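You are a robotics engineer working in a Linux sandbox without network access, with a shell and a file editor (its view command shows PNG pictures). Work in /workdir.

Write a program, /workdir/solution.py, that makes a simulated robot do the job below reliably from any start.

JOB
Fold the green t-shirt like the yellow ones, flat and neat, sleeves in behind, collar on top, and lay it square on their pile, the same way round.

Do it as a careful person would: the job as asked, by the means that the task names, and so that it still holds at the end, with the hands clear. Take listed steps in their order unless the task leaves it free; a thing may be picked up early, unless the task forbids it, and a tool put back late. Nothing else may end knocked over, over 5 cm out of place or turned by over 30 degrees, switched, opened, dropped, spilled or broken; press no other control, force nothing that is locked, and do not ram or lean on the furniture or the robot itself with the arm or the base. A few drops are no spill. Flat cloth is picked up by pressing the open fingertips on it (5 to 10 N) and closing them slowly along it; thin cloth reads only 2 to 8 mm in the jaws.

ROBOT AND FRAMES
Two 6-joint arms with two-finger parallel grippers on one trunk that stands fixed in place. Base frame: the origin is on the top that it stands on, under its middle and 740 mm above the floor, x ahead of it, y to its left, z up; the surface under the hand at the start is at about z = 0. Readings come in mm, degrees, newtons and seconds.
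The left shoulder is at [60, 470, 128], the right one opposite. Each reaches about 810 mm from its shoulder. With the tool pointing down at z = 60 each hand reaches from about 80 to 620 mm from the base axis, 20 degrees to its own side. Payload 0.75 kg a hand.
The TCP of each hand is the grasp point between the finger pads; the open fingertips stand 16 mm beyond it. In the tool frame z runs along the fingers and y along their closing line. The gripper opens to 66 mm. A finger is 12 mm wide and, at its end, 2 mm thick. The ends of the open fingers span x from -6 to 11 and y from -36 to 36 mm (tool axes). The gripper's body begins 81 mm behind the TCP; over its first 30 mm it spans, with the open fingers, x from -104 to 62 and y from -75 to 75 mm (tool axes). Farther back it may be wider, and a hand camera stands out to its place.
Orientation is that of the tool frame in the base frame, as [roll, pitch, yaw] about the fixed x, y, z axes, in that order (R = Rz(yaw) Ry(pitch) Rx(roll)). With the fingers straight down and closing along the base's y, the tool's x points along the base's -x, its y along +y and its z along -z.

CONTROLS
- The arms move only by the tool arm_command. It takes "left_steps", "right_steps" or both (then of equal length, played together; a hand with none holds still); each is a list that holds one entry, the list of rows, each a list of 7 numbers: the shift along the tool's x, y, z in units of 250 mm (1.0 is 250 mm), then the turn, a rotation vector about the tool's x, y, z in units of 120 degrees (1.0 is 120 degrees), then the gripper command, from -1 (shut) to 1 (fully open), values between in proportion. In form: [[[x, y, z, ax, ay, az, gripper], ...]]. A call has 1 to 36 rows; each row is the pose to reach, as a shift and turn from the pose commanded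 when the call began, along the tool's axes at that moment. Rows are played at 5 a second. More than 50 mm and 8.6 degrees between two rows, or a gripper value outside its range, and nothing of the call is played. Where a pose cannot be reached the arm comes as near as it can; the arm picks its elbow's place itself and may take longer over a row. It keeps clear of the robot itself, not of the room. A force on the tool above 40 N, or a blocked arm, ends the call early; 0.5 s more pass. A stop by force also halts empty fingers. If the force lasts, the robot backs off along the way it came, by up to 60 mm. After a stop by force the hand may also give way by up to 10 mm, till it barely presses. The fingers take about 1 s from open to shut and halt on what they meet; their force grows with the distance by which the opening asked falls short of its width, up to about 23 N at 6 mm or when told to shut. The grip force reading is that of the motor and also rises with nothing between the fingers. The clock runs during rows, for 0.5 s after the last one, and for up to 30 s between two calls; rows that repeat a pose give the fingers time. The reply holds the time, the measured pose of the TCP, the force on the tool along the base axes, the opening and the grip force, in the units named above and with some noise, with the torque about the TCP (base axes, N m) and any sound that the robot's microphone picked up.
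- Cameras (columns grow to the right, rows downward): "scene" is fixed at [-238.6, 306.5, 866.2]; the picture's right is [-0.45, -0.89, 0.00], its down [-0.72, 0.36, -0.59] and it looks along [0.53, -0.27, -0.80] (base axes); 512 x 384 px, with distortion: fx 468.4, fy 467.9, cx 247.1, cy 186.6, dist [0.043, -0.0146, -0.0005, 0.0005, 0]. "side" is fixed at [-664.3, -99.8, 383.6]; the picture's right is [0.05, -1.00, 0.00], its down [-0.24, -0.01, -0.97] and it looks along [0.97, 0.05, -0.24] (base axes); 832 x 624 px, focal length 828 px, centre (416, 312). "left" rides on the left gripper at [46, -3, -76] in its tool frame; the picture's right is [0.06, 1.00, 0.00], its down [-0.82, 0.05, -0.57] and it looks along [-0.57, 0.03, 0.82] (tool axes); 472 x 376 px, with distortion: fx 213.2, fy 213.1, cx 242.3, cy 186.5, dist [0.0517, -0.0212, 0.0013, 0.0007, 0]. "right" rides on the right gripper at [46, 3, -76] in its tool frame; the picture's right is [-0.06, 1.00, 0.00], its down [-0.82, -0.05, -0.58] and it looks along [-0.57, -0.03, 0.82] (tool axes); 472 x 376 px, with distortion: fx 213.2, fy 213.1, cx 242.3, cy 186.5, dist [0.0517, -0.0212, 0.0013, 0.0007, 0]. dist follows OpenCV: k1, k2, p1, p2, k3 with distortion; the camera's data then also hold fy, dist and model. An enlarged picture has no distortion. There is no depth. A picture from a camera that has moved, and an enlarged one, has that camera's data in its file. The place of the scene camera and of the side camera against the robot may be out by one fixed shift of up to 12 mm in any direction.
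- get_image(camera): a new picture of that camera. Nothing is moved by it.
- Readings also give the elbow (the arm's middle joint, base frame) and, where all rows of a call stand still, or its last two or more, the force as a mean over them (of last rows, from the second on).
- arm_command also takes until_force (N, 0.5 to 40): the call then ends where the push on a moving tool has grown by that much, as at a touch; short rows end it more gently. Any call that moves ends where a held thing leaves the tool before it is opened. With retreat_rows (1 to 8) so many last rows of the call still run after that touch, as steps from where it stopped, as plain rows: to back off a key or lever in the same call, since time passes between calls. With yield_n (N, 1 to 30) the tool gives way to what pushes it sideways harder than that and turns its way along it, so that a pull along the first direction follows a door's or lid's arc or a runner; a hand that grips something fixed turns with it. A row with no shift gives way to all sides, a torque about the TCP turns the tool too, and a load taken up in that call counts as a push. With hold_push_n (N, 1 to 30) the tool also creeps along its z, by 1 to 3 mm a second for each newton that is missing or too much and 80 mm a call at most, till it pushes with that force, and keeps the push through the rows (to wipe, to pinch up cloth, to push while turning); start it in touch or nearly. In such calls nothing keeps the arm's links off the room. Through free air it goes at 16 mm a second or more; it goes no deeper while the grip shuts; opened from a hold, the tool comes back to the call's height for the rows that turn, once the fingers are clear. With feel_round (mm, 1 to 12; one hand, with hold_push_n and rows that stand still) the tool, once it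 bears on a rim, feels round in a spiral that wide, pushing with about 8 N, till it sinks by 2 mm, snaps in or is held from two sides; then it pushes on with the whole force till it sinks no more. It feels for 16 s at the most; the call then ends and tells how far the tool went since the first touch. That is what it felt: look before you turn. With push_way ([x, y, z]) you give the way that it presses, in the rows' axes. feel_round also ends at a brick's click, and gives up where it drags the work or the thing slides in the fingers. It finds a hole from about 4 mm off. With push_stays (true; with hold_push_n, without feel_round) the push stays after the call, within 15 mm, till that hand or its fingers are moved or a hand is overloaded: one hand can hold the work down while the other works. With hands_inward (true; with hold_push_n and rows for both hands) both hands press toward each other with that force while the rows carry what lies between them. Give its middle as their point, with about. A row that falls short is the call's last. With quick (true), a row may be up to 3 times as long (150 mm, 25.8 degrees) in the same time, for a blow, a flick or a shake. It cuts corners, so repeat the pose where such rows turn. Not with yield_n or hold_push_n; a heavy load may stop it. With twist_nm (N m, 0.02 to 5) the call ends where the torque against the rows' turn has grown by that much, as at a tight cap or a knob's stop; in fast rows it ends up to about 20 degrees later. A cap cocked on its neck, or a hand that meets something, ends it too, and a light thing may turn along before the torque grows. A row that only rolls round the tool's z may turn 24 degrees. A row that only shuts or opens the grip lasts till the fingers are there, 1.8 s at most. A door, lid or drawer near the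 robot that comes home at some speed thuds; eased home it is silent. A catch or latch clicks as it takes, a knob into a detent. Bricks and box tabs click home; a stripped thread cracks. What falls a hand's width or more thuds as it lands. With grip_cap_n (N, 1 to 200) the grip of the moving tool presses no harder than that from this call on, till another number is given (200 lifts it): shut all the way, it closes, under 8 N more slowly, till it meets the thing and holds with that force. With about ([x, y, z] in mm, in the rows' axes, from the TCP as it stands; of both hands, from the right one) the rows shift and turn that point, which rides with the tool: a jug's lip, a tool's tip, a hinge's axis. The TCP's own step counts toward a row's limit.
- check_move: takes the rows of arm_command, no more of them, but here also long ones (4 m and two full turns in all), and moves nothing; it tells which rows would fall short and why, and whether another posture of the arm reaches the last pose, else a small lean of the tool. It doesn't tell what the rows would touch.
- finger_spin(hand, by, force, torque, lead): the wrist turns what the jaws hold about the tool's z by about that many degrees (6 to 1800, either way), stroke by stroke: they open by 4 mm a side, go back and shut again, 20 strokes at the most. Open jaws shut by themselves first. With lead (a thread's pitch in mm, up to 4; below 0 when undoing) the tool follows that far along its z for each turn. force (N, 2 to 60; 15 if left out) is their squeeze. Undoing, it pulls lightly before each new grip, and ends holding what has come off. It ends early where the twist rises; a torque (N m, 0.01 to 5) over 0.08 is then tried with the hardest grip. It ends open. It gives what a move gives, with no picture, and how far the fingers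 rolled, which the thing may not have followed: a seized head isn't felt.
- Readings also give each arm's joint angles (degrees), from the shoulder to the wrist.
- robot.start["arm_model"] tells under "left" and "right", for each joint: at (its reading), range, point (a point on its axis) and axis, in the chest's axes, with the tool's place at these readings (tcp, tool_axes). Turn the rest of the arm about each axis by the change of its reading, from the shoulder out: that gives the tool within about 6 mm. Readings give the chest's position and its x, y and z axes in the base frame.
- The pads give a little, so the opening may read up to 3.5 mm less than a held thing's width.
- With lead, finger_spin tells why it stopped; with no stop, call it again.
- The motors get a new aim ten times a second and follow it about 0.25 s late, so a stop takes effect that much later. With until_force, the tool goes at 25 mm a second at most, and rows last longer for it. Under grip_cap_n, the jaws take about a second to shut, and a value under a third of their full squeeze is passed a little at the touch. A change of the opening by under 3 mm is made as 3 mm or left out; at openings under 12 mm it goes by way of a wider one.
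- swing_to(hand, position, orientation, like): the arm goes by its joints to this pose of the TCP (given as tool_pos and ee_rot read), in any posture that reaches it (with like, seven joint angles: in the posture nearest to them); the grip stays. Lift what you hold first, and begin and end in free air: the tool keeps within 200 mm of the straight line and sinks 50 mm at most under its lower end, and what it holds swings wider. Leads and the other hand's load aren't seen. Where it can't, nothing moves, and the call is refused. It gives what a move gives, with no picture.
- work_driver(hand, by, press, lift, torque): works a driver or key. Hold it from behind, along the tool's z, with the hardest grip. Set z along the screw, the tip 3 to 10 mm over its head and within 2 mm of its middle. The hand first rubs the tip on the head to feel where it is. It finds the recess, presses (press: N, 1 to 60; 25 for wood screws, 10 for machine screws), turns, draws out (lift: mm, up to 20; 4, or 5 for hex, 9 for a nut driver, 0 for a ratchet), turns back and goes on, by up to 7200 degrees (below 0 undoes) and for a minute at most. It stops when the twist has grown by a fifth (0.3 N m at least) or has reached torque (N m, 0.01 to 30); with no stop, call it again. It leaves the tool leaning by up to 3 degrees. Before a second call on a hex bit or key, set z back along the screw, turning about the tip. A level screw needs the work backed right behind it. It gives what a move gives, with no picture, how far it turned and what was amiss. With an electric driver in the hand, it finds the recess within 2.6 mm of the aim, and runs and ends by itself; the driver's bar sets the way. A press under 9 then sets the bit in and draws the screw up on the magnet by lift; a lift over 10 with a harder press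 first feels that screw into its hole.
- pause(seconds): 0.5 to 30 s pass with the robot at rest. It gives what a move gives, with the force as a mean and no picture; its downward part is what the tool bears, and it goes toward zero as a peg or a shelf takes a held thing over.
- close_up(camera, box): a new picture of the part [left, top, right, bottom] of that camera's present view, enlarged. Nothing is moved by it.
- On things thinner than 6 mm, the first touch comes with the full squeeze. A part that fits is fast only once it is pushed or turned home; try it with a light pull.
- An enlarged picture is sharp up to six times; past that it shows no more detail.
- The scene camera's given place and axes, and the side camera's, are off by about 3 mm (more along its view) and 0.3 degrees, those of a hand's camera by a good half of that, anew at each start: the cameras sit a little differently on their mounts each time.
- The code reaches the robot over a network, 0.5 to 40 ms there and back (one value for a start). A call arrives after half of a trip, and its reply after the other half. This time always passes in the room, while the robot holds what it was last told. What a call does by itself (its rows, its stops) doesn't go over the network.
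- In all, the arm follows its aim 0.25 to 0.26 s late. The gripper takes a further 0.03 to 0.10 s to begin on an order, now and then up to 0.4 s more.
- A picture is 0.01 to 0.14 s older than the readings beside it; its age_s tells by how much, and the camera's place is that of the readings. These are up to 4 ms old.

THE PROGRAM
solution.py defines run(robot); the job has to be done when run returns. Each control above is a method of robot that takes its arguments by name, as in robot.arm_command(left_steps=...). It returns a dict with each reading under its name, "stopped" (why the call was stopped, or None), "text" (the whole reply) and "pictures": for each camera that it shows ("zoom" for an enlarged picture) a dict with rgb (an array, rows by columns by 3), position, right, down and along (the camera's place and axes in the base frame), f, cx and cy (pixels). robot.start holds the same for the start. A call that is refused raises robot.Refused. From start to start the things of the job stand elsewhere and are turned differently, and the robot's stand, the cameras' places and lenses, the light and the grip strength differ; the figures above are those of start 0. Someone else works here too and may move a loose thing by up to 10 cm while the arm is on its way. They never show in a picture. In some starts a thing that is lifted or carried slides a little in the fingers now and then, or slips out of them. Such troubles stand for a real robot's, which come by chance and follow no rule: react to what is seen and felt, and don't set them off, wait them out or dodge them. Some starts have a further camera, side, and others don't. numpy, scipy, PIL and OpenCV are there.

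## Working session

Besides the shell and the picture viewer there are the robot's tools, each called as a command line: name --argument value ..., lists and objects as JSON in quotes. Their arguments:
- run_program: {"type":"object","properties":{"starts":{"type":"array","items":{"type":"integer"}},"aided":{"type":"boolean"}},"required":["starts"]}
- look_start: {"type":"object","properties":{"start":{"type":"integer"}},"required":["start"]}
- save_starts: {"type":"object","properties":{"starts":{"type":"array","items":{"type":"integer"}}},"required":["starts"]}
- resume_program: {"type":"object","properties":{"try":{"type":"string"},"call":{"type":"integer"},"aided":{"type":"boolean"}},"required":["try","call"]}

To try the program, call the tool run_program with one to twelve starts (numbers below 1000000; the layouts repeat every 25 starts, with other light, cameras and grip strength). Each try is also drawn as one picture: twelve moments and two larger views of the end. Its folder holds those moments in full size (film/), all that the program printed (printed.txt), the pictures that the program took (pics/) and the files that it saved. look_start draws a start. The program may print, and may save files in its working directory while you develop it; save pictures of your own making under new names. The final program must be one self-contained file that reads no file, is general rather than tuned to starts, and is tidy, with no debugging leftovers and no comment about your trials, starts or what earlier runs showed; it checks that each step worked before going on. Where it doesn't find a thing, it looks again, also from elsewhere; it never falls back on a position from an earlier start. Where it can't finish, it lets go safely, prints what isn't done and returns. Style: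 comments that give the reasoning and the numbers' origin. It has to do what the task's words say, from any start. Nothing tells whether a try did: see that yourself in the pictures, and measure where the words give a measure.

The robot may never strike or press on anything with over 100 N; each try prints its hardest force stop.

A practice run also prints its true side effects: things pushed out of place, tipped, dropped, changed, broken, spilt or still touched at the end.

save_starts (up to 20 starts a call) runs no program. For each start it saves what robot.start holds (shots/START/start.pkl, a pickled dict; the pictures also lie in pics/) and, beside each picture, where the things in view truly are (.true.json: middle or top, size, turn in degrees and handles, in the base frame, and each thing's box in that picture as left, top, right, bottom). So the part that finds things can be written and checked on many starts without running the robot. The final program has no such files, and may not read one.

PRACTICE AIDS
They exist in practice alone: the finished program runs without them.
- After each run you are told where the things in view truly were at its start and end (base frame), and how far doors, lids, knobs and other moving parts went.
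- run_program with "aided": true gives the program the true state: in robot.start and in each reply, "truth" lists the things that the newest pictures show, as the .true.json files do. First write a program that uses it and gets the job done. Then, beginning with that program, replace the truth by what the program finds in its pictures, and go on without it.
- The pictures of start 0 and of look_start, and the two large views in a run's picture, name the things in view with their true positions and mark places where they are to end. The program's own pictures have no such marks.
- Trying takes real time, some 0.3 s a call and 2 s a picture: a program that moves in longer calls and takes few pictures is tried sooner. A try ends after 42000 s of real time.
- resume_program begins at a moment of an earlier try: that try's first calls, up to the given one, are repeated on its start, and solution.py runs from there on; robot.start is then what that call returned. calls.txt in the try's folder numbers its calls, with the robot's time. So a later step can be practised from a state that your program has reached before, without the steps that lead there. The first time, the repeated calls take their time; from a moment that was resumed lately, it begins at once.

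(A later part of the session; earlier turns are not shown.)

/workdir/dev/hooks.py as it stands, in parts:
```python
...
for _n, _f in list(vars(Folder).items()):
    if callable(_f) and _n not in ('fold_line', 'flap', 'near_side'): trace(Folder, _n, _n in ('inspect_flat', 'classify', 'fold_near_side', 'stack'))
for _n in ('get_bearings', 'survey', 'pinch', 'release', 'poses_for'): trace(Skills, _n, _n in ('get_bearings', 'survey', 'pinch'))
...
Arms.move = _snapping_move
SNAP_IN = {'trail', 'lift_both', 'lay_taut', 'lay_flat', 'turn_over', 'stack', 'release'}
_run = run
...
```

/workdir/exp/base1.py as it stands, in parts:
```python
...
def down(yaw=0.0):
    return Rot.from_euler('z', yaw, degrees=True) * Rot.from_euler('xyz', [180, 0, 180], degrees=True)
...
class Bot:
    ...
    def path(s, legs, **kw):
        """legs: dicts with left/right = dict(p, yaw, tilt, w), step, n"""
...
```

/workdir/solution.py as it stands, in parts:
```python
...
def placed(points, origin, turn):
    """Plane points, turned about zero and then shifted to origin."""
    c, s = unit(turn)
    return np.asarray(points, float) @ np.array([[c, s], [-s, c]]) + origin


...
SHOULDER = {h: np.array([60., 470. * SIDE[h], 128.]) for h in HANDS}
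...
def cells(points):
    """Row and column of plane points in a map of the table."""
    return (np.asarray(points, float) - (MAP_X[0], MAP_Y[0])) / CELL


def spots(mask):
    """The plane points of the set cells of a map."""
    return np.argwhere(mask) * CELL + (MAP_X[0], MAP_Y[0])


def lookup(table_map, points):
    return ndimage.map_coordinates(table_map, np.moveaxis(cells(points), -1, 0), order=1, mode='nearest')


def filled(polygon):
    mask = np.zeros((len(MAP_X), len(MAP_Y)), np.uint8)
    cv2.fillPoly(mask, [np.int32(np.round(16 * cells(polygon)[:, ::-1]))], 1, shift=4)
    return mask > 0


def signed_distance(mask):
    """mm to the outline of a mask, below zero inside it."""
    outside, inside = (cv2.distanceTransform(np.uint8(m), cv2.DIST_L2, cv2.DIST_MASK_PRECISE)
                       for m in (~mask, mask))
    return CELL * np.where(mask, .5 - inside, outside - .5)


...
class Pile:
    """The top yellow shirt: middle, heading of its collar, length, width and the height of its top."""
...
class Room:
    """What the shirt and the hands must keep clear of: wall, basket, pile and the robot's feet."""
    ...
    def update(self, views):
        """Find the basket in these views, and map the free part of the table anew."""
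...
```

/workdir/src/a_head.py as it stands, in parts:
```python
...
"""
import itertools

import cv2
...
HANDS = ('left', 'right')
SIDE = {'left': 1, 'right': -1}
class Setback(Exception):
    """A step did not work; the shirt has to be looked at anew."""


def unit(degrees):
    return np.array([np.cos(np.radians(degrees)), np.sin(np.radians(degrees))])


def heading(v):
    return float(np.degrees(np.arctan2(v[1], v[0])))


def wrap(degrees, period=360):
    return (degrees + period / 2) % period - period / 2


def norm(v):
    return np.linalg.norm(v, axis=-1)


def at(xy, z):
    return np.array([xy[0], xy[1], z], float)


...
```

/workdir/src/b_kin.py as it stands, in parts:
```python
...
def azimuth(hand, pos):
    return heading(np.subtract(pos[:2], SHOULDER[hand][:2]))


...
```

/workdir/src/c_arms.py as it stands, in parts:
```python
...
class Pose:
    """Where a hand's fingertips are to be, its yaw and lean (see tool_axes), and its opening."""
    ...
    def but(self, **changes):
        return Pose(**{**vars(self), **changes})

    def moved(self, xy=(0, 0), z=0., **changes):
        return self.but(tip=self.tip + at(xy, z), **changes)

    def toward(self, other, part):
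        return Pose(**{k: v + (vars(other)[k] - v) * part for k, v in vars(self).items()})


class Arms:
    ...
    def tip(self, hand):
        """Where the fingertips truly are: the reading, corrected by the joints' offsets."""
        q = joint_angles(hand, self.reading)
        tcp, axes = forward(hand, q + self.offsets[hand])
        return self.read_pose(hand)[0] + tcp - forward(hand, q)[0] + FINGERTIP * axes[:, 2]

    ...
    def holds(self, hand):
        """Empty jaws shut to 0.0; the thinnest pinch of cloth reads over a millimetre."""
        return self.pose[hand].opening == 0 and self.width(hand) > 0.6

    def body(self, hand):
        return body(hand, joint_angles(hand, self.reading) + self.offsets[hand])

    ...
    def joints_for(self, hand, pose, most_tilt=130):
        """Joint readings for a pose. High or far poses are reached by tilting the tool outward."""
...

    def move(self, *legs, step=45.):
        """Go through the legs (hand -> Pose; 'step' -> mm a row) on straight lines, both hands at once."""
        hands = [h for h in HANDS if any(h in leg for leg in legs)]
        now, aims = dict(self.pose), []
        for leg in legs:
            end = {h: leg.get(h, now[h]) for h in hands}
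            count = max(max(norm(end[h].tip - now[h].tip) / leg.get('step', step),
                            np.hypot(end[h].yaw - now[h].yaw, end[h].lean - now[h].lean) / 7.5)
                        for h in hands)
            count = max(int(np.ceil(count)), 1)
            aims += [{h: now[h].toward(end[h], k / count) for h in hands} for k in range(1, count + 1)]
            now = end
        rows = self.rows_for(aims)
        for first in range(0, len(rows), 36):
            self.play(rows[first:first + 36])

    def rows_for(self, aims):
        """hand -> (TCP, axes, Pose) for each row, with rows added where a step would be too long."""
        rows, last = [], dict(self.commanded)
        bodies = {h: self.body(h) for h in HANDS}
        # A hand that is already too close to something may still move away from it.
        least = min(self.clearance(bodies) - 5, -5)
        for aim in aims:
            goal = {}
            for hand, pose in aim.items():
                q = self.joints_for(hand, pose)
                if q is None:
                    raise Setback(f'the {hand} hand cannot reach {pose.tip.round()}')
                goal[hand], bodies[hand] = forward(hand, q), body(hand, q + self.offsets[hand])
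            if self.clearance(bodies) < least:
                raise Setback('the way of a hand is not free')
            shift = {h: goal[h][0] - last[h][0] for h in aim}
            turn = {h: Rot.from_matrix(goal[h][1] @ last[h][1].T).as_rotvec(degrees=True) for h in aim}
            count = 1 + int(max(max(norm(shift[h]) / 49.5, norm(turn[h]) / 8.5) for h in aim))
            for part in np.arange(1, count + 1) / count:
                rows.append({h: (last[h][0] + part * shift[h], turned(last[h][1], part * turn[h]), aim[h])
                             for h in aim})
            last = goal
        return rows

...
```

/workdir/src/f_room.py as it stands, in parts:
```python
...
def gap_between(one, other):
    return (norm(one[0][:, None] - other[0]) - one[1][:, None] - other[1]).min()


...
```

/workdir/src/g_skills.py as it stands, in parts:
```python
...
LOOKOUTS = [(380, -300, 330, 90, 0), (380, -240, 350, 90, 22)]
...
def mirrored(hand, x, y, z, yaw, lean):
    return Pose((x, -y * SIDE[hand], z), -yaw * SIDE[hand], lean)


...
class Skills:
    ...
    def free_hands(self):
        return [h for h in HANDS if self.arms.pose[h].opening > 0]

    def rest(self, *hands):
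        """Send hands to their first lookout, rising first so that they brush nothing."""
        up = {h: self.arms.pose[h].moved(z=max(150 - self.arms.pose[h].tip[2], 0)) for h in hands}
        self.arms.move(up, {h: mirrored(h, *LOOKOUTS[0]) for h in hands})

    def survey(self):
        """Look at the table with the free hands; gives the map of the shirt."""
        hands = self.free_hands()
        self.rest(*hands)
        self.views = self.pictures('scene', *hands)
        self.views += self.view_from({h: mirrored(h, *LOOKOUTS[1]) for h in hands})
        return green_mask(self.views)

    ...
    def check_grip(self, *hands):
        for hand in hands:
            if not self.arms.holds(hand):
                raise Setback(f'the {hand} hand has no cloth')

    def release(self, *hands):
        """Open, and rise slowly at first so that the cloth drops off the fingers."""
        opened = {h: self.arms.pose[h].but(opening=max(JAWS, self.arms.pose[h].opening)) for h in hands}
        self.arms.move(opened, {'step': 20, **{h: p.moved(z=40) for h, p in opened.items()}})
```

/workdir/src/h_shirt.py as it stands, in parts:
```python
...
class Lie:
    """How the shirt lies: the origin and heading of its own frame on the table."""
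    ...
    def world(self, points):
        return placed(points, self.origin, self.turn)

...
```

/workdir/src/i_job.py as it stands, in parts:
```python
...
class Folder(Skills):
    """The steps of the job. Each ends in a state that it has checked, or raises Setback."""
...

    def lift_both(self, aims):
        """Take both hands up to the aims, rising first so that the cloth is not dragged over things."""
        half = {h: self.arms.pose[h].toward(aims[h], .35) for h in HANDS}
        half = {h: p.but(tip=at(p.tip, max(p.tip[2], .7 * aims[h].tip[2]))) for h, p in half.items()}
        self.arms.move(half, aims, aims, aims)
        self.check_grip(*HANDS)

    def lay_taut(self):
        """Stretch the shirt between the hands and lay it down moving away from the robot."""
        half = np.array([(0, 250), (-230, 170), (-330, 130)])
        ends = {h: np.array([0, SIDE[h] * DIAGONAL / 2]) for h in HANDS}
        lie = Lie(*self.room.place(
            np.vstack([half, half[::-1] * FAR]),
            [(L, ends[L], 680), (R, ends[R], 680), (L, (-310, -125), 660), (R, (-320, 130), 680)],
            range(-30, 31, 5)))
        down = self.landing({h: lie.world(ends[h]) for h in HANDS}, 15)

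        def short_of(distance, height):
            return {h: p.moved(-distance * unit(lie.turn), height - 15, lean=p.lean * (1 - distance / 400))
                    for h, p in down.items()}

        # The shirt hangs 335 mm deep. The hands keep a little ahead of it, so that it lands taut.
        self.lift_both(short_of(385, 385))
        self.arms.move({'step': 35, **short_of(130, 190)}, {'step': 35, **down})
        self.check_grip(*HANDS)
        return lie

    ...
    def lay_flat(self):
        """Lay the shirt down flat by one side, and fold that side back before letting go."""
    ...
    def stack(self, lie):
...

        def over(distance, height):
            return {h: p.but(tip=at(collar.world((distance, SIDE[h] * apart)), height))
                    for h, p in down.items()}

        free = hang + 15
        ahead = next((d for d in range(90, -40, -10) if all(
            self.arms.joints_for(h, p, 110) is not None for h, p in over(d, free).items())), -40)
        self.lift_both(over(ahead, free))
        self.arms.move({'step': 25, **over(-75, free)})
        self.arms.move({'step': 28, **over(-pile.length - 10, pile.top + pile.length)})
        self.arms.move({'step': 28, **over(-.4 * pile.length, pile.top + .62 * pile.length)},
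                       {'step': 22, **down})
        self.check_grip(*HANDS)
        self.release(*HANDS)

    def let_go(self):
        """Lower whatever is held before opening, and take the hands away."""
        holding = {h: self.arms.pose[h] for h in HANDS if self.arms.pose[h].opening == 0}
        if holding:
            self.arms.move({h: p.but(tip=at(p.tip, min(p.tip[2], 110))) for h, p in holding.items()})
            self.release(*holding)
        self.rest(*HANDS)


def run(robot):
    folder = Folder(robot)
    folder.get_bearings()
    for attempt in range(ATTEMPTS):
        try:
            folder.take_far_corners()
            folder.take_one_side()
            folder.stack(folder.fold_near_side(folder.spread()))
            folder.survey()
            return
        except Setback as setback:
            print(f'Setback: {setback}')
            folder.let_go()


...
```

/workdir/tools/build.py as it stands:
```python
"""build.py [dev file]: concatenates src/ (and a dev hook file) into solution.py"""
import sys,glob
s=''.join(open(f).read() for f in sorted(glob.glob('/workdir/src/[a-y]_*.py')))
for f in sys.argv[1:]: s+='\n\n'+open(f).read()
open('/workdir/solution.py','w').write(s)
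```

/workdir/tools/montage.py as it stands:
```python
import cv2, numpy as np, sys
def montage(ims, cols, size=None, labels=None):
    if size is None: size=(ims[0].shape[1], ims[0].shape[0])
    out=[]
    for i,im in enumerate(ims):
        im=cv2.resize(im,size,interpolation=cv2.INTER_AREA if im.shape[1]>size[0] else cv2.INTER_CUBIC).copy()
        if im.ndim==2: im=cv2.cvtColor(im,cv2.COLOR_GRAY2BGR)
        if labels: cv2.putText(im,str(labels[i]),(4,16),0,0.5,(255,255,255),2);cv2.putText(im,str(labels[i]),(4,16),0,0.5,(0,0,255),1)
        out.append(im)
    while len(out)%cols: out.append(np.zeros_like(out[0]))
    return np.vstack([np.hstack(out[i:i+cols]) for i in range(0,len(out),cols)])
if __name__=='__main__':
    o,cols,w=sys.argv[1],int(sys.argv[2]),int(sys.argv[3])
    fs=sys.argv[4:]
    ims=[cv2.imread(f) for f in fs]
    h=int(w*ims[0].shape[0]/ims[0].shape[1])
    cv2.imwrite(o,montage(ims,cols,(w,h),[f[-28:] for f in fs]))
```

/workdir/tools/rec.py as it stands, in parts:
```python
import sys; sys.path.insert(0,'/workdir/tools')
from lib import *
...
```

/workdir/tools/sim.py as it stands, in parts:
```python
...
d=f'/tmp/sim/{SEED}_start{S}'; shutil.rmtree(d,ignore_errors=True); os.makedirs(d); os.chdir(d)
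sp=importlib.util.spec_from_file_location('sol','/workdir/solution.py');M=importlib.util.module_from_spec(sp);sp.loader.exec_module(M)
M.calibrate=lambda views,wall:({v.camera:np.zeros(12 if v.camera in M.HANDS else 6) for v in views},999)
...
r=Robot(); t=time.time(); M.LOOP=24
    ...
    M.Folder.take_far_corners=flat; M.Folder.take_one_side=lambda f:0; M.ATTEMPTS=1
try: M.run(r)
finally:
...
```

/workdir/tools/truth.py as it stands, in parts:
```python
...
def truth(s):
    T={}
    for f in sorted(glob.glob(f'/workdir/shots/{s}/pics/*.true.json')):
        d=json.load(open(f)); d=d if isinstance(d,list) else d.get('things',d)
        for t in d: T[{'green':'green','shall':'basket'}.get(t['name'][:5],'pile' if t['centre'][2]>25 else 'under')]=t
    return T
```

```bash
cd /workdir; python3 - <<'EOF'
import re
p='src/a_head.py'; s=open(p).read()
s=s.replace('''    """A step did not work; the shirt has to be looked at anew."""
''','''    """A step did not work; the shirt has to be looked at anew."""


class Blocked(Setback):
    """A move was not begun, because it is out of reach or its way is not free."""
''')
open(p,'w').write(s)
p='src/c_arms.py'; s=open(p).read()
s=s.replace("raise Setback(f'the {hand} hand cannot reach {pose.tip.round()}')","raise Blocked(f'the {hand} hand cannot reach {pose.tip.round()}')")
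s=s.replace("raise Setback('the way of a hand is not free')","raise Blocked('the way of a hand is not free')")
s=s.replace('''    def move(self, *legs, step=45.):''','''    def gap(self, poses):
        """How far two hands in these poses keep off each other."""
        joints = {h: self.joints_for(h, p) for h, p in poses.items()}
        if any(q is None for q in joints.values()):
            return -np.inf
        return gap_between(*(body(h, q + self.offsets[h]) for h, q in joints.items()))

    def move(self, *legs, step=45.):''')
open(p,'w').write(s)
p='src/g_skills.py'; s=open(p).read()
s=s.replace('''        self.arms.move(up, {h: mirrored(h, *LOOKOUTS[0]) for h in hands})
''','''        home = {h: mirrored(h, *LOOKOUTS[0]) for h in hands}
        try:
            self.arms.move(up, home)
        except Blocked:    # close together, they draw back one by one before they turn
            for h in reversed(hands):
                back = up[h].moved(-120 * unit(azimuth(h, up[h].tip)))
                self.arms.move({h: back.toward(up[h], .7)}, {h: back}, {h: home[h]})
''')
open(p,'w').write(s)
p='src/i_job.py'; s=open(p).read()
a=s.index('    def lift_both(self, aims):'); b=s.index('    def lay_taut(self):')
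s=s[:a]+'''    def carry(self, aims):
        """Take both hands up to the aims, rising first so that the cloth is not dragged over things.

        They turn about their middle, which keeps the cloth spread, and lean to stay clear of each other.
        """
        now, legs = self.arms.pose, []
        spans = np.array([(p[L].tip - p[R].tip)[:2] for p in (now, aims)])
        turn = wrap(heading(spans[1]) - heading(spans[0]))
        for part in np.arange(1, 7) / 6:
            leg = {h: now[h].toward(aims[h], part) for h in HANDS}
            middle = (leg[L].tip + leg[R].tip)[:2] / 2
            half = unit(heading(spans[0]) + part * turn) * np.interp(part, (0, 1), norm(spans)) / 2
            rise = np.interp(part, (0, .35, 1), (0, .7, 1))
            leg = {h: p.but(tip=at(middle + SIDE[h] * half, max(p.tip[2], rise * aims[h].tip[2])))
                   for h, p in leg.items()}
            legs.append(self.apart(leg))
        self.arms.move(*legs, legs[-1], legs[-1])
        self.check_grip(*HANDS)

    def apart(self, poses):
        """These poses, leant as little as keeps the hands clear of each other."""
        for more in sorted(itertools.product(range(0, 40, 10), repeat=2), key=sum):
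            leant = {h: poses[h].but(lean=poses[h].lean + m) for h, m in zip(HANDS, more)}
            if self.arms.gap(leant) > 12:
                return leant
        return poses

'''+s[b:]
s=s.replace('self.lift_both(','self.carry(')
a=s.index('        def over(distance, height):'); b=s.index('        self.check_grip(*HANDS)\n        self.release(*HANDS)\n\n    def let_go')
s=s[:a]+'''        def over(distance, height):
            return self.apart({h: p.but(tip=at(collar.world((distance, SIDE[h] * apart)), height))
                               for h, p in down.items()})

        # The strip is peeled up along itself, and then hangs square and free over the pile's far end.
        self.arms.move(self.apart({h: self.arms.pose[h].moved(-110 * unit(lie.turn), 190) for h in HANDS}))
        free = hang + pile.top + 20
        ahead = next((d for d in range(10, -60, -10) if self.arms.gap(over(d, free)) > 0), -60)
        self.carry(over(ahead, free))
        self.arms.move({'step': 25, **over(-85, free - 45)})
        self.arms.move({'step': 28, **over(-pile.length - 10, pile.top + pile.length)})
        self.arms.move({'step': 28, **over(-.4 * pile.length, pile.top + .62 * pile.length)},
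                       {'step': 22, **down})
'''+s[b:]
a=s.index('    def let_go(self):'); b=s.index('def run(robot):')
s=s[:a]+'''    def let_go(self):
        """Put whatever is held down on the free table, and take the hands away."""
        arms = self.arms
        shut = [h for h in HANDS if arms.pose[h].opening == 0]
        lifted = [h for h in shut if arms.holds(h) and arms.pose[h].tip[2] > 110][:1]
        with contextlib.suppress(Setback):
            self.release(*(h for h in shut if h not in lifted))
        with contextlib.suppress(Setback):
            self.rest(*self.free_hands())
        for hand in lifted:
            with contextlib.suppress(Setback):
                spot = self.room.place(np.array([(-150, -150), (150, -150), (150, 150), (-150, 150)]),
                                       [(h, (0, 0), 580) for h in HANDS], [0])[0]
                above = Pose(at(spot, 400), azimuth(hand, spot), 0, 0)
                arms.move({hand: above}, {hand: above.but(tip=at(spot, 70))})
            with contextlib.suppress(Setback):
                self.release(hand)
                self.rest(hand)


'''+s[b:]
open(p,'w').write(s)
p='src/a_head.py'; s=open(p).read()
s=s.replace('import itertools\n','import contextlib\nimport itertools\n'); open(p,'w').write(s)
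p='src/c_arms.py'; s=open(p).read()
s=s.replace('''        now, aims = dict(self.pose), []
''','''        if not hands:
            return
        now, aims = dict(self.pose), []
'''); open(p,'w').write(s)
p='dev/hooks.py'; s=open(p).read()
s=s.replace("'lift_both'","'carry'").replace("'fold_line', 'flap', 'near_side')","'fold_line', 'flap', 'near_side', 'apart')"); open(p,'w').write(s)
p='tools/sim.py'; s=open(p).read()
s=s.replace('''try: M.run(r)''','''if os.environ.get('STRIP'):
    # an ideal folded strip, still cloth: kinematics of the last step only
    def strip(f):
        M.DEV['folder']=f; edge=f.room.pile.width/2; got={}
        class Done(Exception): pass
        def landing(*a,**k): raise Done
        place=f.room.place
        def spy(*a): got['lie']=M.Lie(*place(*a)); raise Done
        f.room.place=spy
        try: f.lay_flat()
        except Done: pass
        f.room.place=place; lie=got['lie']; P=r.c.P.copy(); P[:,1]=np.where(abs(P[:,1])>edge,np.sign(P[:,1])*(2*edge-abs(P[:,1])),P[:,1])
        r.c.x[:,:2]=lie.world(P); r.c.x[:,2]=2; r.c.run=lambda *a:0; f.survey(); return lie
    M.Folder.take_far_corners=M.Folder.take_one_side=lambda f:0; M.Folder.spread=strip; M.Folder.fold_near_side=lambda f,lie:lie; M.ATTEMPTS=1
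try: M.run(r)''')
open(p,'w').write(s)
EOF
python3 tools/build.py dev/hooks.py dev/aided1.py; ls shots | tr '\n' ' '; 
time (for s in 0 1 2 3 4 5 6 7 8 9 10 11 12 13 14 15 16 17 18 19 20 21 22 23 24; do echo $s; done | OMP_NUM_THREADS=1 STRIP=1 xargs -P2 -I{} sh -c 'python3 tools/sim.py {} 0 2>&1 | grep -v extent | tail -3 | sed "s/^/{}: /"')
```

```text
0 1 10 11 12 13 14 15 16 17 18 19 2 20 21 22 23 24 25 26 27 28 29 3 30 31 4 5 6 7 8 9 24: Setback: the yellow pile is not in view
real	4m48.368s
user	8m57.221s
sys	0m14.248s
```

```bash
cd /workdir; for s in 0 1 2 3 4 5 6 7 8 9 10 11 12 13 14 15 16 17 18 19 20 21 22 23 24; do echo "== $s $(grep -c SETBACK /tmp/sim/0_start$s/log.txt) $(grep -A40 '> stack' /tmp/sim/0_start$s/log.txt | grep '< poses_for' | tail -2 | tr '\n' ' ' | tr -s ' ')"; done; grep -A60 '> stack' /tmp/sim/0_start6/log.txt | cut -c1-200; tail -30 /tmp/sim/0_start24/log.txt | cut -c1-200
```

```text
== 0 0  < poses_for {left:P([464. 104. 0.],y-150,l20),right:P([330. 104. 0.],y15,l20)} < poses_for {left:P([ 197. -131. 65.],y-60,l20),right:P([ 197. -264. 65.],y105,l20)} 
== 1 0  < poses_for {left:P([443. 174. 0.],y-150,l20),right:P([313. 139. 0.],y45,l20)} < poses_for {left:P([ 178. -139. 65.],y-48,l20),right:P([ 238. -260. 65.],y147,l20)} 
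== 2 0  < poses_for {left:P([532. 124. 0.],y-160,l0),right:P([398. 111. 0.],y20,l40)} < poses_for {left:P([ 282. -185. 65.],y-69,l30),right:P([ 262. -319. 65.],y111,l0)} 
== 3 0  < poses_for {left:P([456. 88. 0.],y-150,l20),right:P([322. 88. 0.],y15,l20)} < poses_for {left:P([ 161. -194. 65.],y-73,l30),right:P([ 132. -325. 65.],y107,l0)} 
== 4 0  < poses_for {left:P([488. 111. 0.],y-150,l0),right:P([352. 111. 0.],y15,l30)} < poses_for {left:P([ 116. -102. 65.],y-23,l0),right:P([ 166. -229. 65.],y112,l20)} 
== 5 0  < poses_for {left:P([427. 161. 0.],y-140,l10),right:P([295. 137. 0.],y25,l30)} < poses_for {left:P([ 136. -138. 65.],y-38,l20),right:P([ 186. -262. 65.],y127,l20)} 
== 6 0  < poses_for {left:P([502. 124. 0.],y-145,l10),right:P([369. 111. 0.],y20,l30)} < poses_for {left:P([ 167. -119. 65.],y-37,l20),right:P([ 219. -242. 65.],y128,l20)} 
== 7 0  < poses_for {left:P([508. 111. 0.],y-150,l10),right:P([374. 111. 0.],y15,l30)} < poses_for {left:P([ 209. -214. 65.],y-77,l40),right:P([ 170. -342. 65.],y88,l10)} 
== 8 0  < poses_for {left:P([511. 139. 0.],y-145,l10),right:P([375. 124. 0.],y20,l30)} < poses_for {left:P([ 243. -124. 65.],y-69,l20),right:P([ 221. -259. 65.],y96,l20)} 
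== 9 0  < poses_for {left:P([294. 269. 0.],y-145,l20),right:P([184. 191. 0.],y50,l30)} < poses_for {left:P([ 259. -179. 65.],y-94,l30),right:P([ 250. -313. 65.],y116,l10)} 
== 10 0  < poses_for {left:P([479. 184. 0.],y-155,l0),right:P([348. 159. 0.],y25,l40)} < poses_for {left:P([274. -57. 67.],y-51,l20),right:P([ 295. -190. 67.],y114,l20)} 
== 11 0  < poses_for {left:P([525. 129. 0.],y-145,l0),right:P([390. 117. 0.],y20,l30)} < poses_for {left:P([217. -99. 65.],y-27,l10),right:P([ 259. -228. 65.],y123,l20)} 
== 12 0  < poses_for {left:P([531. 124. 0.],y-160,l0),right:P([399. 111. 0.],y20,l40)} < poses_for {left:P([ 282. -161. 65.],y-90,l30),right:P([ 248. -290. 65.],y105,l10)} 
== 13 0  < poses_for {left:P([502. 139. 0.],y-125,l0),right:P([370. 114. 0.],y25,l30)} < poses_for {left:P([ 265. -140. 65.],y-45,l20),right:P([ 300. -269. 65.],y120,l20)} 
== 14 0  < poses_for {left:P([540. 122. 0.],y-115,l10),right:P([406. 111. 0.],y20,l30)} < poses_for {left:P([ 294. -132. 65.],y-45,l20),right:P([ 294. -268. 65.],y120,l10)} 
== 15 0  < poses_for {left:P([378. 212. 0.],y-125,l10),right:P([255. 155. 0.],y25,l30)} < poses_for {left:P([ 191. -157. 65.],y-46,l20),right:P([ 189. -292. 65.],y89,l20)} 
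== 16 0  < poses_for {left:P([517. 124. 0.],y-160,l0),right:P([383. 111. 0.],y5,l40)} < poses_for {left:P([ 240. -203. 65.],y-94,l40),right:P([ 196. -331. 65.],y71,l10)} 
== 17 0  < poses_for {left:P([501. 111. 0.],y-150,l10),right:P([367. 111. 0.],y15,l30)} < poses_for {left:P([159. -98. 65.],y-28,l10),right:P([ 199. -226. 65.],y122,l20)} 
== 18 0  < poses_for {left:P([330. 246. 0.],y-130,l0),right:P([221. 169. 0.],y35,l40)} < poses_for {left:P([ 301. -202. 65.],y-81,l40),right:P([ 288. -334. 65.],y69,l0)} 
== 19 0  < poses_for {left:P([332. 254. 0.],y-145,l20),right:P([221. 176. 0.],y35,l30)} < poses_for {left:P([ 302. -173. 65.],y-72,l30),right:P([ 310. -308. 65.],y93,l20)} 
== 20 0  < poses_for {left:P([259. 236. 0.],y-110,l0),right:P([157. 149. 0.],y70,l30)} < poses_for {left:P([ 197. -103. 65.],y-17,l10),right:P([ 260. -221. 65.],y148,l20)} 
== 21 0  < poses_for {left:P([472. 146. 0.],y-145,l10),right:P([340. 134. 0.],y20,l30)} < poses_for {left:P([ 202. -126. 65.],y-43,l20),right:P([ 207. -259. 65.],y122,l10)} 
== 22 0  < poses_for {left:P([365. 238. 0.],y-120,l0),right:P([248. 171. 0.],y45,l30)} < poses_for {left:P([ 258. -119. 65.],y-36,l20),right:P([ 313. -242. 65.],y129,l20)} 
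== 23 0  < poses_for {left:P([473. 66. 0.],y-150,l0),right:P([337. 66. 0.],y15,l30)} < poses_for {left:P([ 211. -186. 65.],y-77,l30),right:P([ 171. -316. 65.],y103,l0)} 
== 24 1 
> stack (Lie([ 472. -302.],95.0)) t=20 real=17
  > find_pile () t=20 real=17
    #33 t=21.9 rows 8 real 0 r [  96. -287.  318.] w 66 g 0 Fz 0 
    #35 t=23.2 rows 4 real 0 r [ 115. -189.  318.] w 66 g 0 Fz 0 
    #38 t=25.3 rows 8 real 0 r [ 380. -300.  346.] w 66 g 0 Fz 0 
  > pinch ({left:fn,right:fn}) t=25 real=18
    > poses_for ({left:([501. 124.   0.],185),right:([368. 111.   0.],5)},40.0,False) t=25 real=18
    < poses_for {left:P([501. 124.   0.],y-145,l10),right:P([368. 111.   0.],y20,l30)}
    #39 t=28.2 rows 12 real 0 l [515. 135. 146.] w 66 g 0 Fz 0 r [312.  90. 144.] w 66 g 0 Fz 0 
    > poses_for ({left:([502. 124.   0.],185),right:([369. 111.   0.],5)},40.0,False) t=28 real=19
    < poses_for {left:P([502. 124.   0.],y-145,l10),right:P([369. 111.   0.],y20,l30)}
    #42 t=29.7 rows 5 real 0 l [505. 125.  32.] w 40 g 0 Fz 0 r [362. 108.  30.] w 40 g 0 Fz 0 
    #43 t=30.6 rows 2 real 0 l [505. 125.  19.] w 40 g 0 Fz 0 r [362. 108.  17.] w 40 g 0 Fz 0 
    #44 t=32.5 rows 3 real 0 l [505. 125.  19.] w 3.0 g 0 Fz 0 r [362. 108.  17.] w 3.0 g 0 Fz 0 
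    #45 t=33.6 rows 3 real 0 l [505. 125.  49.] w 3.0 g 0 Fz 0 r [362. 108.  47.] w 3.0 g 0 Fz 0 
    SNAP 3 pinch corners [[433, -306, 2], [512, -299, 2], [378, 32, 2], [507, 43, 2]] neck [435, 124, 2] open None top 2
  > landing ({left:[ 167. -119.],right:[ 219. -242.]},65.0,108.1) t=34 real=20
    > poses_for ({left:([ 167. -119.   65.],-36.9),right:([ 219. -242.   65.],128.1)},0) t=34 real=20
    < poses_for {left:P([ 167. -119.   65.],y-37,l20),right:P([ 219. -242.   65.],y128,l20)}
  < landing {left:P([ 167. -119.   65.],y-37,l20),right:P([ 219. -242.   65.],y128,l20)}
  #47 t=35.5 rows 7 real 0 l [508.  22. 236.] w 3.0 g 0 Fz 0 r [369.  -2. 235.] w 3.0 g 0 Fz 0 
  SNAP 5 stack corners [[433, -306, 2], [512, -299, 2], [378, 32, 2], [507, 43, 2]] neck [435, 124, 2] open None top 2
  > carry ({left:P([ 196. -106.  475.],y-37,l20),right:P([ 249. -229.  475.],y128,l20)}) t=35 real=20
    #49 t=40.2 rows 21 real 0 l [189. -93. 482.] w 3.0 g 0 Fz 0 r [ 249. -237.  489.] w 3.0 g 0 Fz 0 
    SNAP 6 carry corners [[433, -306, 2], [512, -299, 2], [378, 32, 2], [507, 43, 2]] neck [435, 124, 2] open None top 2
  #51 t=41.7 rows 5 real 0 l [ 103. -130.  437.] w 3.0 g 0 Fz 0 r [ 164. -272.  445.] w 3.0 g 0 Fz 0 
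  SNAP 7 stack corners [[433, -306, 2], [512, -299, 2], [378, 32, 2], [507, 43, 2]] neck [435, 124, 2] open None top 2
  #53 t=44.0 rows 9 real 0 l [ -30. -189.  269.] w 3.0 g 0 Fz 0 r [  29. -328.  274.] w 3.0 g 0 Fz 0 
  SNAP 8 stack corners [[433, -306, 2], [512, -299, 2], [378, 32, 2], [507, 43, 2]] neck [435, 124, 2] open None top 2
  #55 t=46.9 rows 12 real 0 l [ 162. -115.   80.] w 3.0 g 0 Fz 0 r [ 222. -246.   80.] w 3.0 g 0 Fz 0 
  SNAP 9 stack corners [[433, -306, 2], [512, -299, 2], [378, 32, 2], [507, 43, 2]] neck [435, 124, 2] open None top 2
  > release (left,right) t=47 real=21
    #57 t=48.4 rows 3 real 0 l [ 162. -115.  120.] w 40 g 0 Fz 0 r [ 222. -246.  120.] w 40 g 0 Fz 0 
    SNAP 10 release corners [[433, -306, 2], [512, -299, 2], [378, 32, 2], [507, 43, 2]] neck [435, 124, 2] open None top 2
> survey () t=48 real=21
  #59 t=51.5 rows 13 real 0 l [380. 300. 346.] w 66 g 0 Fz 0 r [ 380. -300.  346.] w 66 g 0 Fz 0 
  #63 t=52.8 rows 4 real 0 l [380. 246. 365.] w 66 g 0 Fz 0 r [ 380. -246.  365.] w 66 g 0 Fz 0 
< survey area 75894
SNAP 13 end corners [[433, -306, 2], [512, -299, 2], [378, 32, 2], [507, 43, 2]] neck [435, 124, 2] open None top 2
PILE {'top': np.float64(37.0), 'heading': 23.051301956176758, 'middle': array([ 111., -215.]), 'length': np.float64(221.75395733487366), 'width': np.float64(182.4600763423341)} None
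END 52.80000000000017 22.08756399154663 {'name': 'green', 'centre': array([453., -77.,   2.]), 'own_corners': array([[ 433., -306.,    2.],
       [ 512., -299.,    2.],
       [ 378.,   32.,    2.],
       [ 507.,   43.,    2.]]), 'neck': array([435., 124.,   2.]), 'top_z': 2}
> get_bearings () t=0 real=4
  #1 t=2.1 rows 8 real 1 l [380. 170. 206.] w 66 g 0 Fz 0 r [ 380. -170.  206.] w 66 g 0 Fz 0 
  #4 t=3.8 rows 6 real 0 l [329. 135. 175.] w 66 g 0 Fz 0 r [ 329. -135.  175.] w 66 g 0 Fz 0 
  #7 t=6.5 rows 11 real 0 l [190. 210. 296.] w 66 g 0 Fz 0 r [ 190. -210.  296.] w 66 g 0 Fz 0 
  #10 t=9.2 rows 11 real 0 l [190. 220. 306.] w 66 g 0 Fz 0 r [ 190. -220.  306.] w 66 g 0 Fz 0 
  #13 t=11.9 rows 11 real 0 l [350. 300. 306.] w 66 g 0 Fz 0 r [ 350. -300.  306.] w 66 g 0 Fz 0 
  #16 t=13.8 rows 7 real 0 l [340. 230. 316.] w 66 g 0 Fz 0 r [ 340. -230.  316.] w 66 g 0 Fz 0 
  #19 t=15.9 rows 8 real 0 l [380. 300. 346.] w 66 g 0 Fz 0 r [ 380. -300.  346.] w 66 g 0 Fz 0 
  #22 t=17.2 rows 4 real 0 l [380. 246. 365.] w 66 g 0 Fz 0 r [ 380. -246.  365.] w 66 g 0 Fz 0 
> lay_flat () t=17 real=17
> survey () t=17 real=17
  #26 t=18.5 rows 4 real 0 l [380. 300. 346.] w 66 g 0 Fz 0 r [ 380. -300.  346.] w 66 g 0 Fz 0 
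  #30 t=19.8 rows 4 real 0 l [380. 246. 365.] w 66 g 0 Fz 0 r [ 380. -246.  365.] w 66 g 0 Fz 0 
< survey area 76431
> stack (Lie([ 345. -340.],115.0)) t=20 real=18
  > find_pile () t=20 real=18
    #33 t=21.5 rows 6 real 0 r [ 195. -221.  318.] w 66 g 0 Fz 0 
    #35 t=22.8 rows 4 real 0 r [ 243. -133.  318.] w 66 g 0 Fz 0 
    SETBACK the yellow pile is not in view
> let_go () t=23 real=19
  > release () t=23 real=19
    SNAP 4 release corners [[308, -357, 2], [382, -323, 2], [143, -58, 2], [258, -4, 2]] neck [164, 48, 2] open None top 2
  #39 t=24.5 rows 6 real 0 l [380. 300. 346.] w 66 g 0 Fz 0 r [ 380. -300.  346.] w 66 g 0 Fz 0 
SNAP 5 end corners [[308, -357, 2], [382, -323, 2], [143, -58, 2], [258, -4, 2]] neck [164, 48, 2] open None top 2
PILE {'top': np.float64(37.0), 'heading': 22.96377182006836, 'middle': array([ 230., -156.]), 'length': np.float64(221.82220174069627), 'width': np.float64(183.626452022737)} None
END 24.499999999999964 19.193286418914795 {'name': 'green', 'centre': array([ 249., -135.,    2.]), 'own_corners': array([[ 308., -357.,    2.],
       [ 382., -323.,    2.],
       [ 143.,  -58.,    2.],
       [ 258.,   -4.,    2.]]), 'neck': array([164.,  48.,   2.]), 'top_z': 2}
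```

```bash
cd /workdir; cat tools/rec.py tools/truth.py tools/lib.py; cat > tools/places.py <<'EOF'
"""Draw the planner's placements on the true layouts."""
import sys; sys.path.insert(0,'/workdir/tools')
import numpy as np, cv2, importlib.util, os, types
from truth import truth
from montage import montage
os.makedirs('/tmp/pl',exist_ok=True); os.chdir('/tmp/pl')
sp=importlib.util.spec_from_file_location('sol','/workdir/solution.py');M=importlib.util.module_from_spec(sp);sp.loader.exec_module(M)
def room_of(S):
    T=truth(S); TP=T.get('pile') or dict(centre=[58,-198],yaw=-68); BK=np.array(T['basket']['centre'][:2])
    room=M.Room.__new__(M.Room); room.far=BK[0]+180; p=room.pile=M.Pile.__new__(M.Pile); p.middle=np.array(TP['centre'][:2],float); p.heading=TP['yaw']+90; p.length,p.width,p.top=222,183,40
    room.to_basket=M.signed_distance(M.filled(BK+np.array([[120,155],[-120,155],[-120,-155],[120,-155]]))); M.fuse=lambda *a:np.zeros((len(M.MAP_X),len(M.MAP_Y))); room.update([]); return room,T
if __name__=='__main__':
  ims=[]
  for S in range(25):
    room,T=room_of(S); f=M.Folder.__new__(M.Folder); f.room=room; f.arms=types.SimpleNamespace(reading={'time':0}); got=[]
    class Done(Exception): pass
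    place=room.place
    def spy(o,v,h): r=place(o,v,h); got.append((o,v,r)); raise Done
    room.place=spy; M.dump=lambda *a,**k:0
    for fn in (f.trail,f.lay_taut,f.lay_flat):
        try: fn()
        except Done: pass
    im=np.uint8(np.where(room.free[...,None]>0,(230,230,230),(120,120,120))).copy(); px=lambda p:np.int32(M.cells(p)[...,::-1]); txt=[]
    for (o,v,(org,turn)),c in zip(got,((200,120,0),(0,0,200),(0,130,0))):
        W=M.placed(o,org,turn); cv2.polylines(im,[px(W)],True,c,2)
        inner=M.lookup(room.free,M.spots(M.filled(W))).min(); reach=min(r-M.norm(M.placed(p,org,turn)-M.SHOULDER[h][:2]) for h,p,r in v)
        txt.append(f'{turn} free {inner:.0f} reach {reach:.0f}')
    print(S,'far',room.far,'pile',room.pile.middle,' | '.join(txt))
    im=im[::-1,::-1].copy(); cv2.putText(im,str(S),(5,25),0,.9,(0,0,0),2); ims.append(im)
  cv2.imwrite('/workdir/view/places.png',montage(ims,5,(366,288)))
EOF
python3 tools/places.py
```

```text
import sys; sys.path.insert(0,'/workdir/tools')
from lib import *
def undump(View,ds):
    out=[]
    for d in ds:
        v=View.__new__(View); v.__dict__.update(d); out.append(v)
    return out
class FakeRobot:
    start={'pictures':{'scene':0,'left':0,'right':0,'side':0}}
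class FakeArms:
    robot=FakeRobot()
import json,glob
def truth(s):
    T={}
    for f in sorted(glob.glob(f'/workdir/shots/{s}/pics/*.true.json')):
        d=json.load(open(f)); d=d if isinstance(d,list) else d.get('things',d)
        for t in d: T[{'green':'green','shall':'basket'}.get(t['name'][:5],'pile' if t['centre'][2]>25 else 'under')]=t
    return T
import sys,glob,pickle,time; sys.path.insert(0,'/workdir/tools')
def load_src(g,upto='zzz'):
    for f in sorted(glob.glob('/workdir/src/[a-y]_*.py')):
        if f.split('/')[-1]<=upto: exec(compile(open(f).read(),f,'exec'),g)
0 far 580.0 pile [ 108. -197.] 135 free 96 reach 51 | 30 free 19 reach 32 | 90 free 29 reach 61
1 far 680.0 pile [ 128. -239.] 120 free 102 reach 52 | 30 free 48 reach 30 | 105 free 64 reach 37
2 far 680.0 pile [ 184. -238.] 135 free 96 reach 51 | 25 free 26 reach 49 | 95 free 32 reach 21
3 far 580.0 pile [  60. -239.] 120 free 99 reach 53 | 0 free 54 reach 37 | 90 free 54 reach 55
4 far 630.0 pile [  58. -198.] 120 free 96 reach 57 | -5 free 27 reach 26 | 90 free 76 reach 47
5 far 630.0 pile [  78. -233.] 120 free 96 reach 57 | 30 free 18 reach 55 | 100 free 69 reach 45
6 far 680.0 pile [ 111. -215.] 120 free 102 reach 52 | 0 free 47 reach 25 | 95 free 67 reach 39
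7 far 630.0 pile [ 105. -251.] 120 free 102 reach 52 | 0 free 64 reach 36 | 90 free 49 reach 34
8 far 680.0 pile [ 144. -177.] 150 free 79 reach 43 | 30 free 31 reach 26 | 95 free 46 reach 23
9 far 630.0 pile [ 166. -239.] 120 free 93 reach 59 | 30 free 40 reach 40 | 125 free 34 reach 25
10 far 680.0 pile [ 197. -137.] 150 free 61 reach 33 | -30 free -96 reach 15 | 110 free 6 reach 5
11 far 680.0 pile [ 153. -191.] 135 free 80 reach 45 | 30 free 29 reach 26 | 95 free 39 reach 22
12 far 680.0 pile [ 179. -202.] 120 free 86 reach 50 | 30 free 43 reach 24 | 95 free 29 reach 21
13 far 680.0 pile [ 196. -228.] 150 free 77 reach 44 | 25 free 26 reach 49 | 100 free 31 reach 35
14 far 680.0 pile [ 205. -200.] 150 free 76 reach 44 | 30 free 48 reach 30 | 95 free 19 reach 21
15 far 680.0 pile [ 101. -222.] 120 free 99 reach 55 | 30 free 52 reach 35 | 115 free 77 reach 42
16 far 680.0 pile [ 134. -237.] 120 free 97 reach 57 | 25 free 26 reach 49 | 100 free 51 reach 53
17 far 630.0 pile [  94. -188.] 120 free 98 reach 55 | 0 free 29 reach 23 | 90 free 57 reach 39
18 far 680.0 pile [ 206. -258.] 120 free 102 reach 52 | 30 free 51 reach 46 | 125 free 30 reach 23
19 far 680.0 pile [ 217. -245.] 120 free 92 reach 57 | 30 free 60 reach 36 | 125 free 18 reach 18
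20 far 630.0 pile [ 150. -204.] 135 free 87 reach 53 | 30 free 14 reach 39 | 130 free 21 reach 48
21 far 630.0 pile [ 116. -195.] 135 free 94 reach 49 | 30 free 29 reach 40 | 95 free 51 reach 32
22 far 680.0 pile [ 204. -217.] 135 free 71 reach 42 | 30 free 42 reach 34 | 120 free 29 reach 29
23 far 580.0 pile [ 106. -224.] 135 free 94 reach 57 | 15 free -50 reach 15 | 90 free 16 reach 40
24 far 680.0 pile [ 230. -156.] 150 free 63 reach 37 | -30 free -96 reach 24 | 115 free -96 reach 83
```

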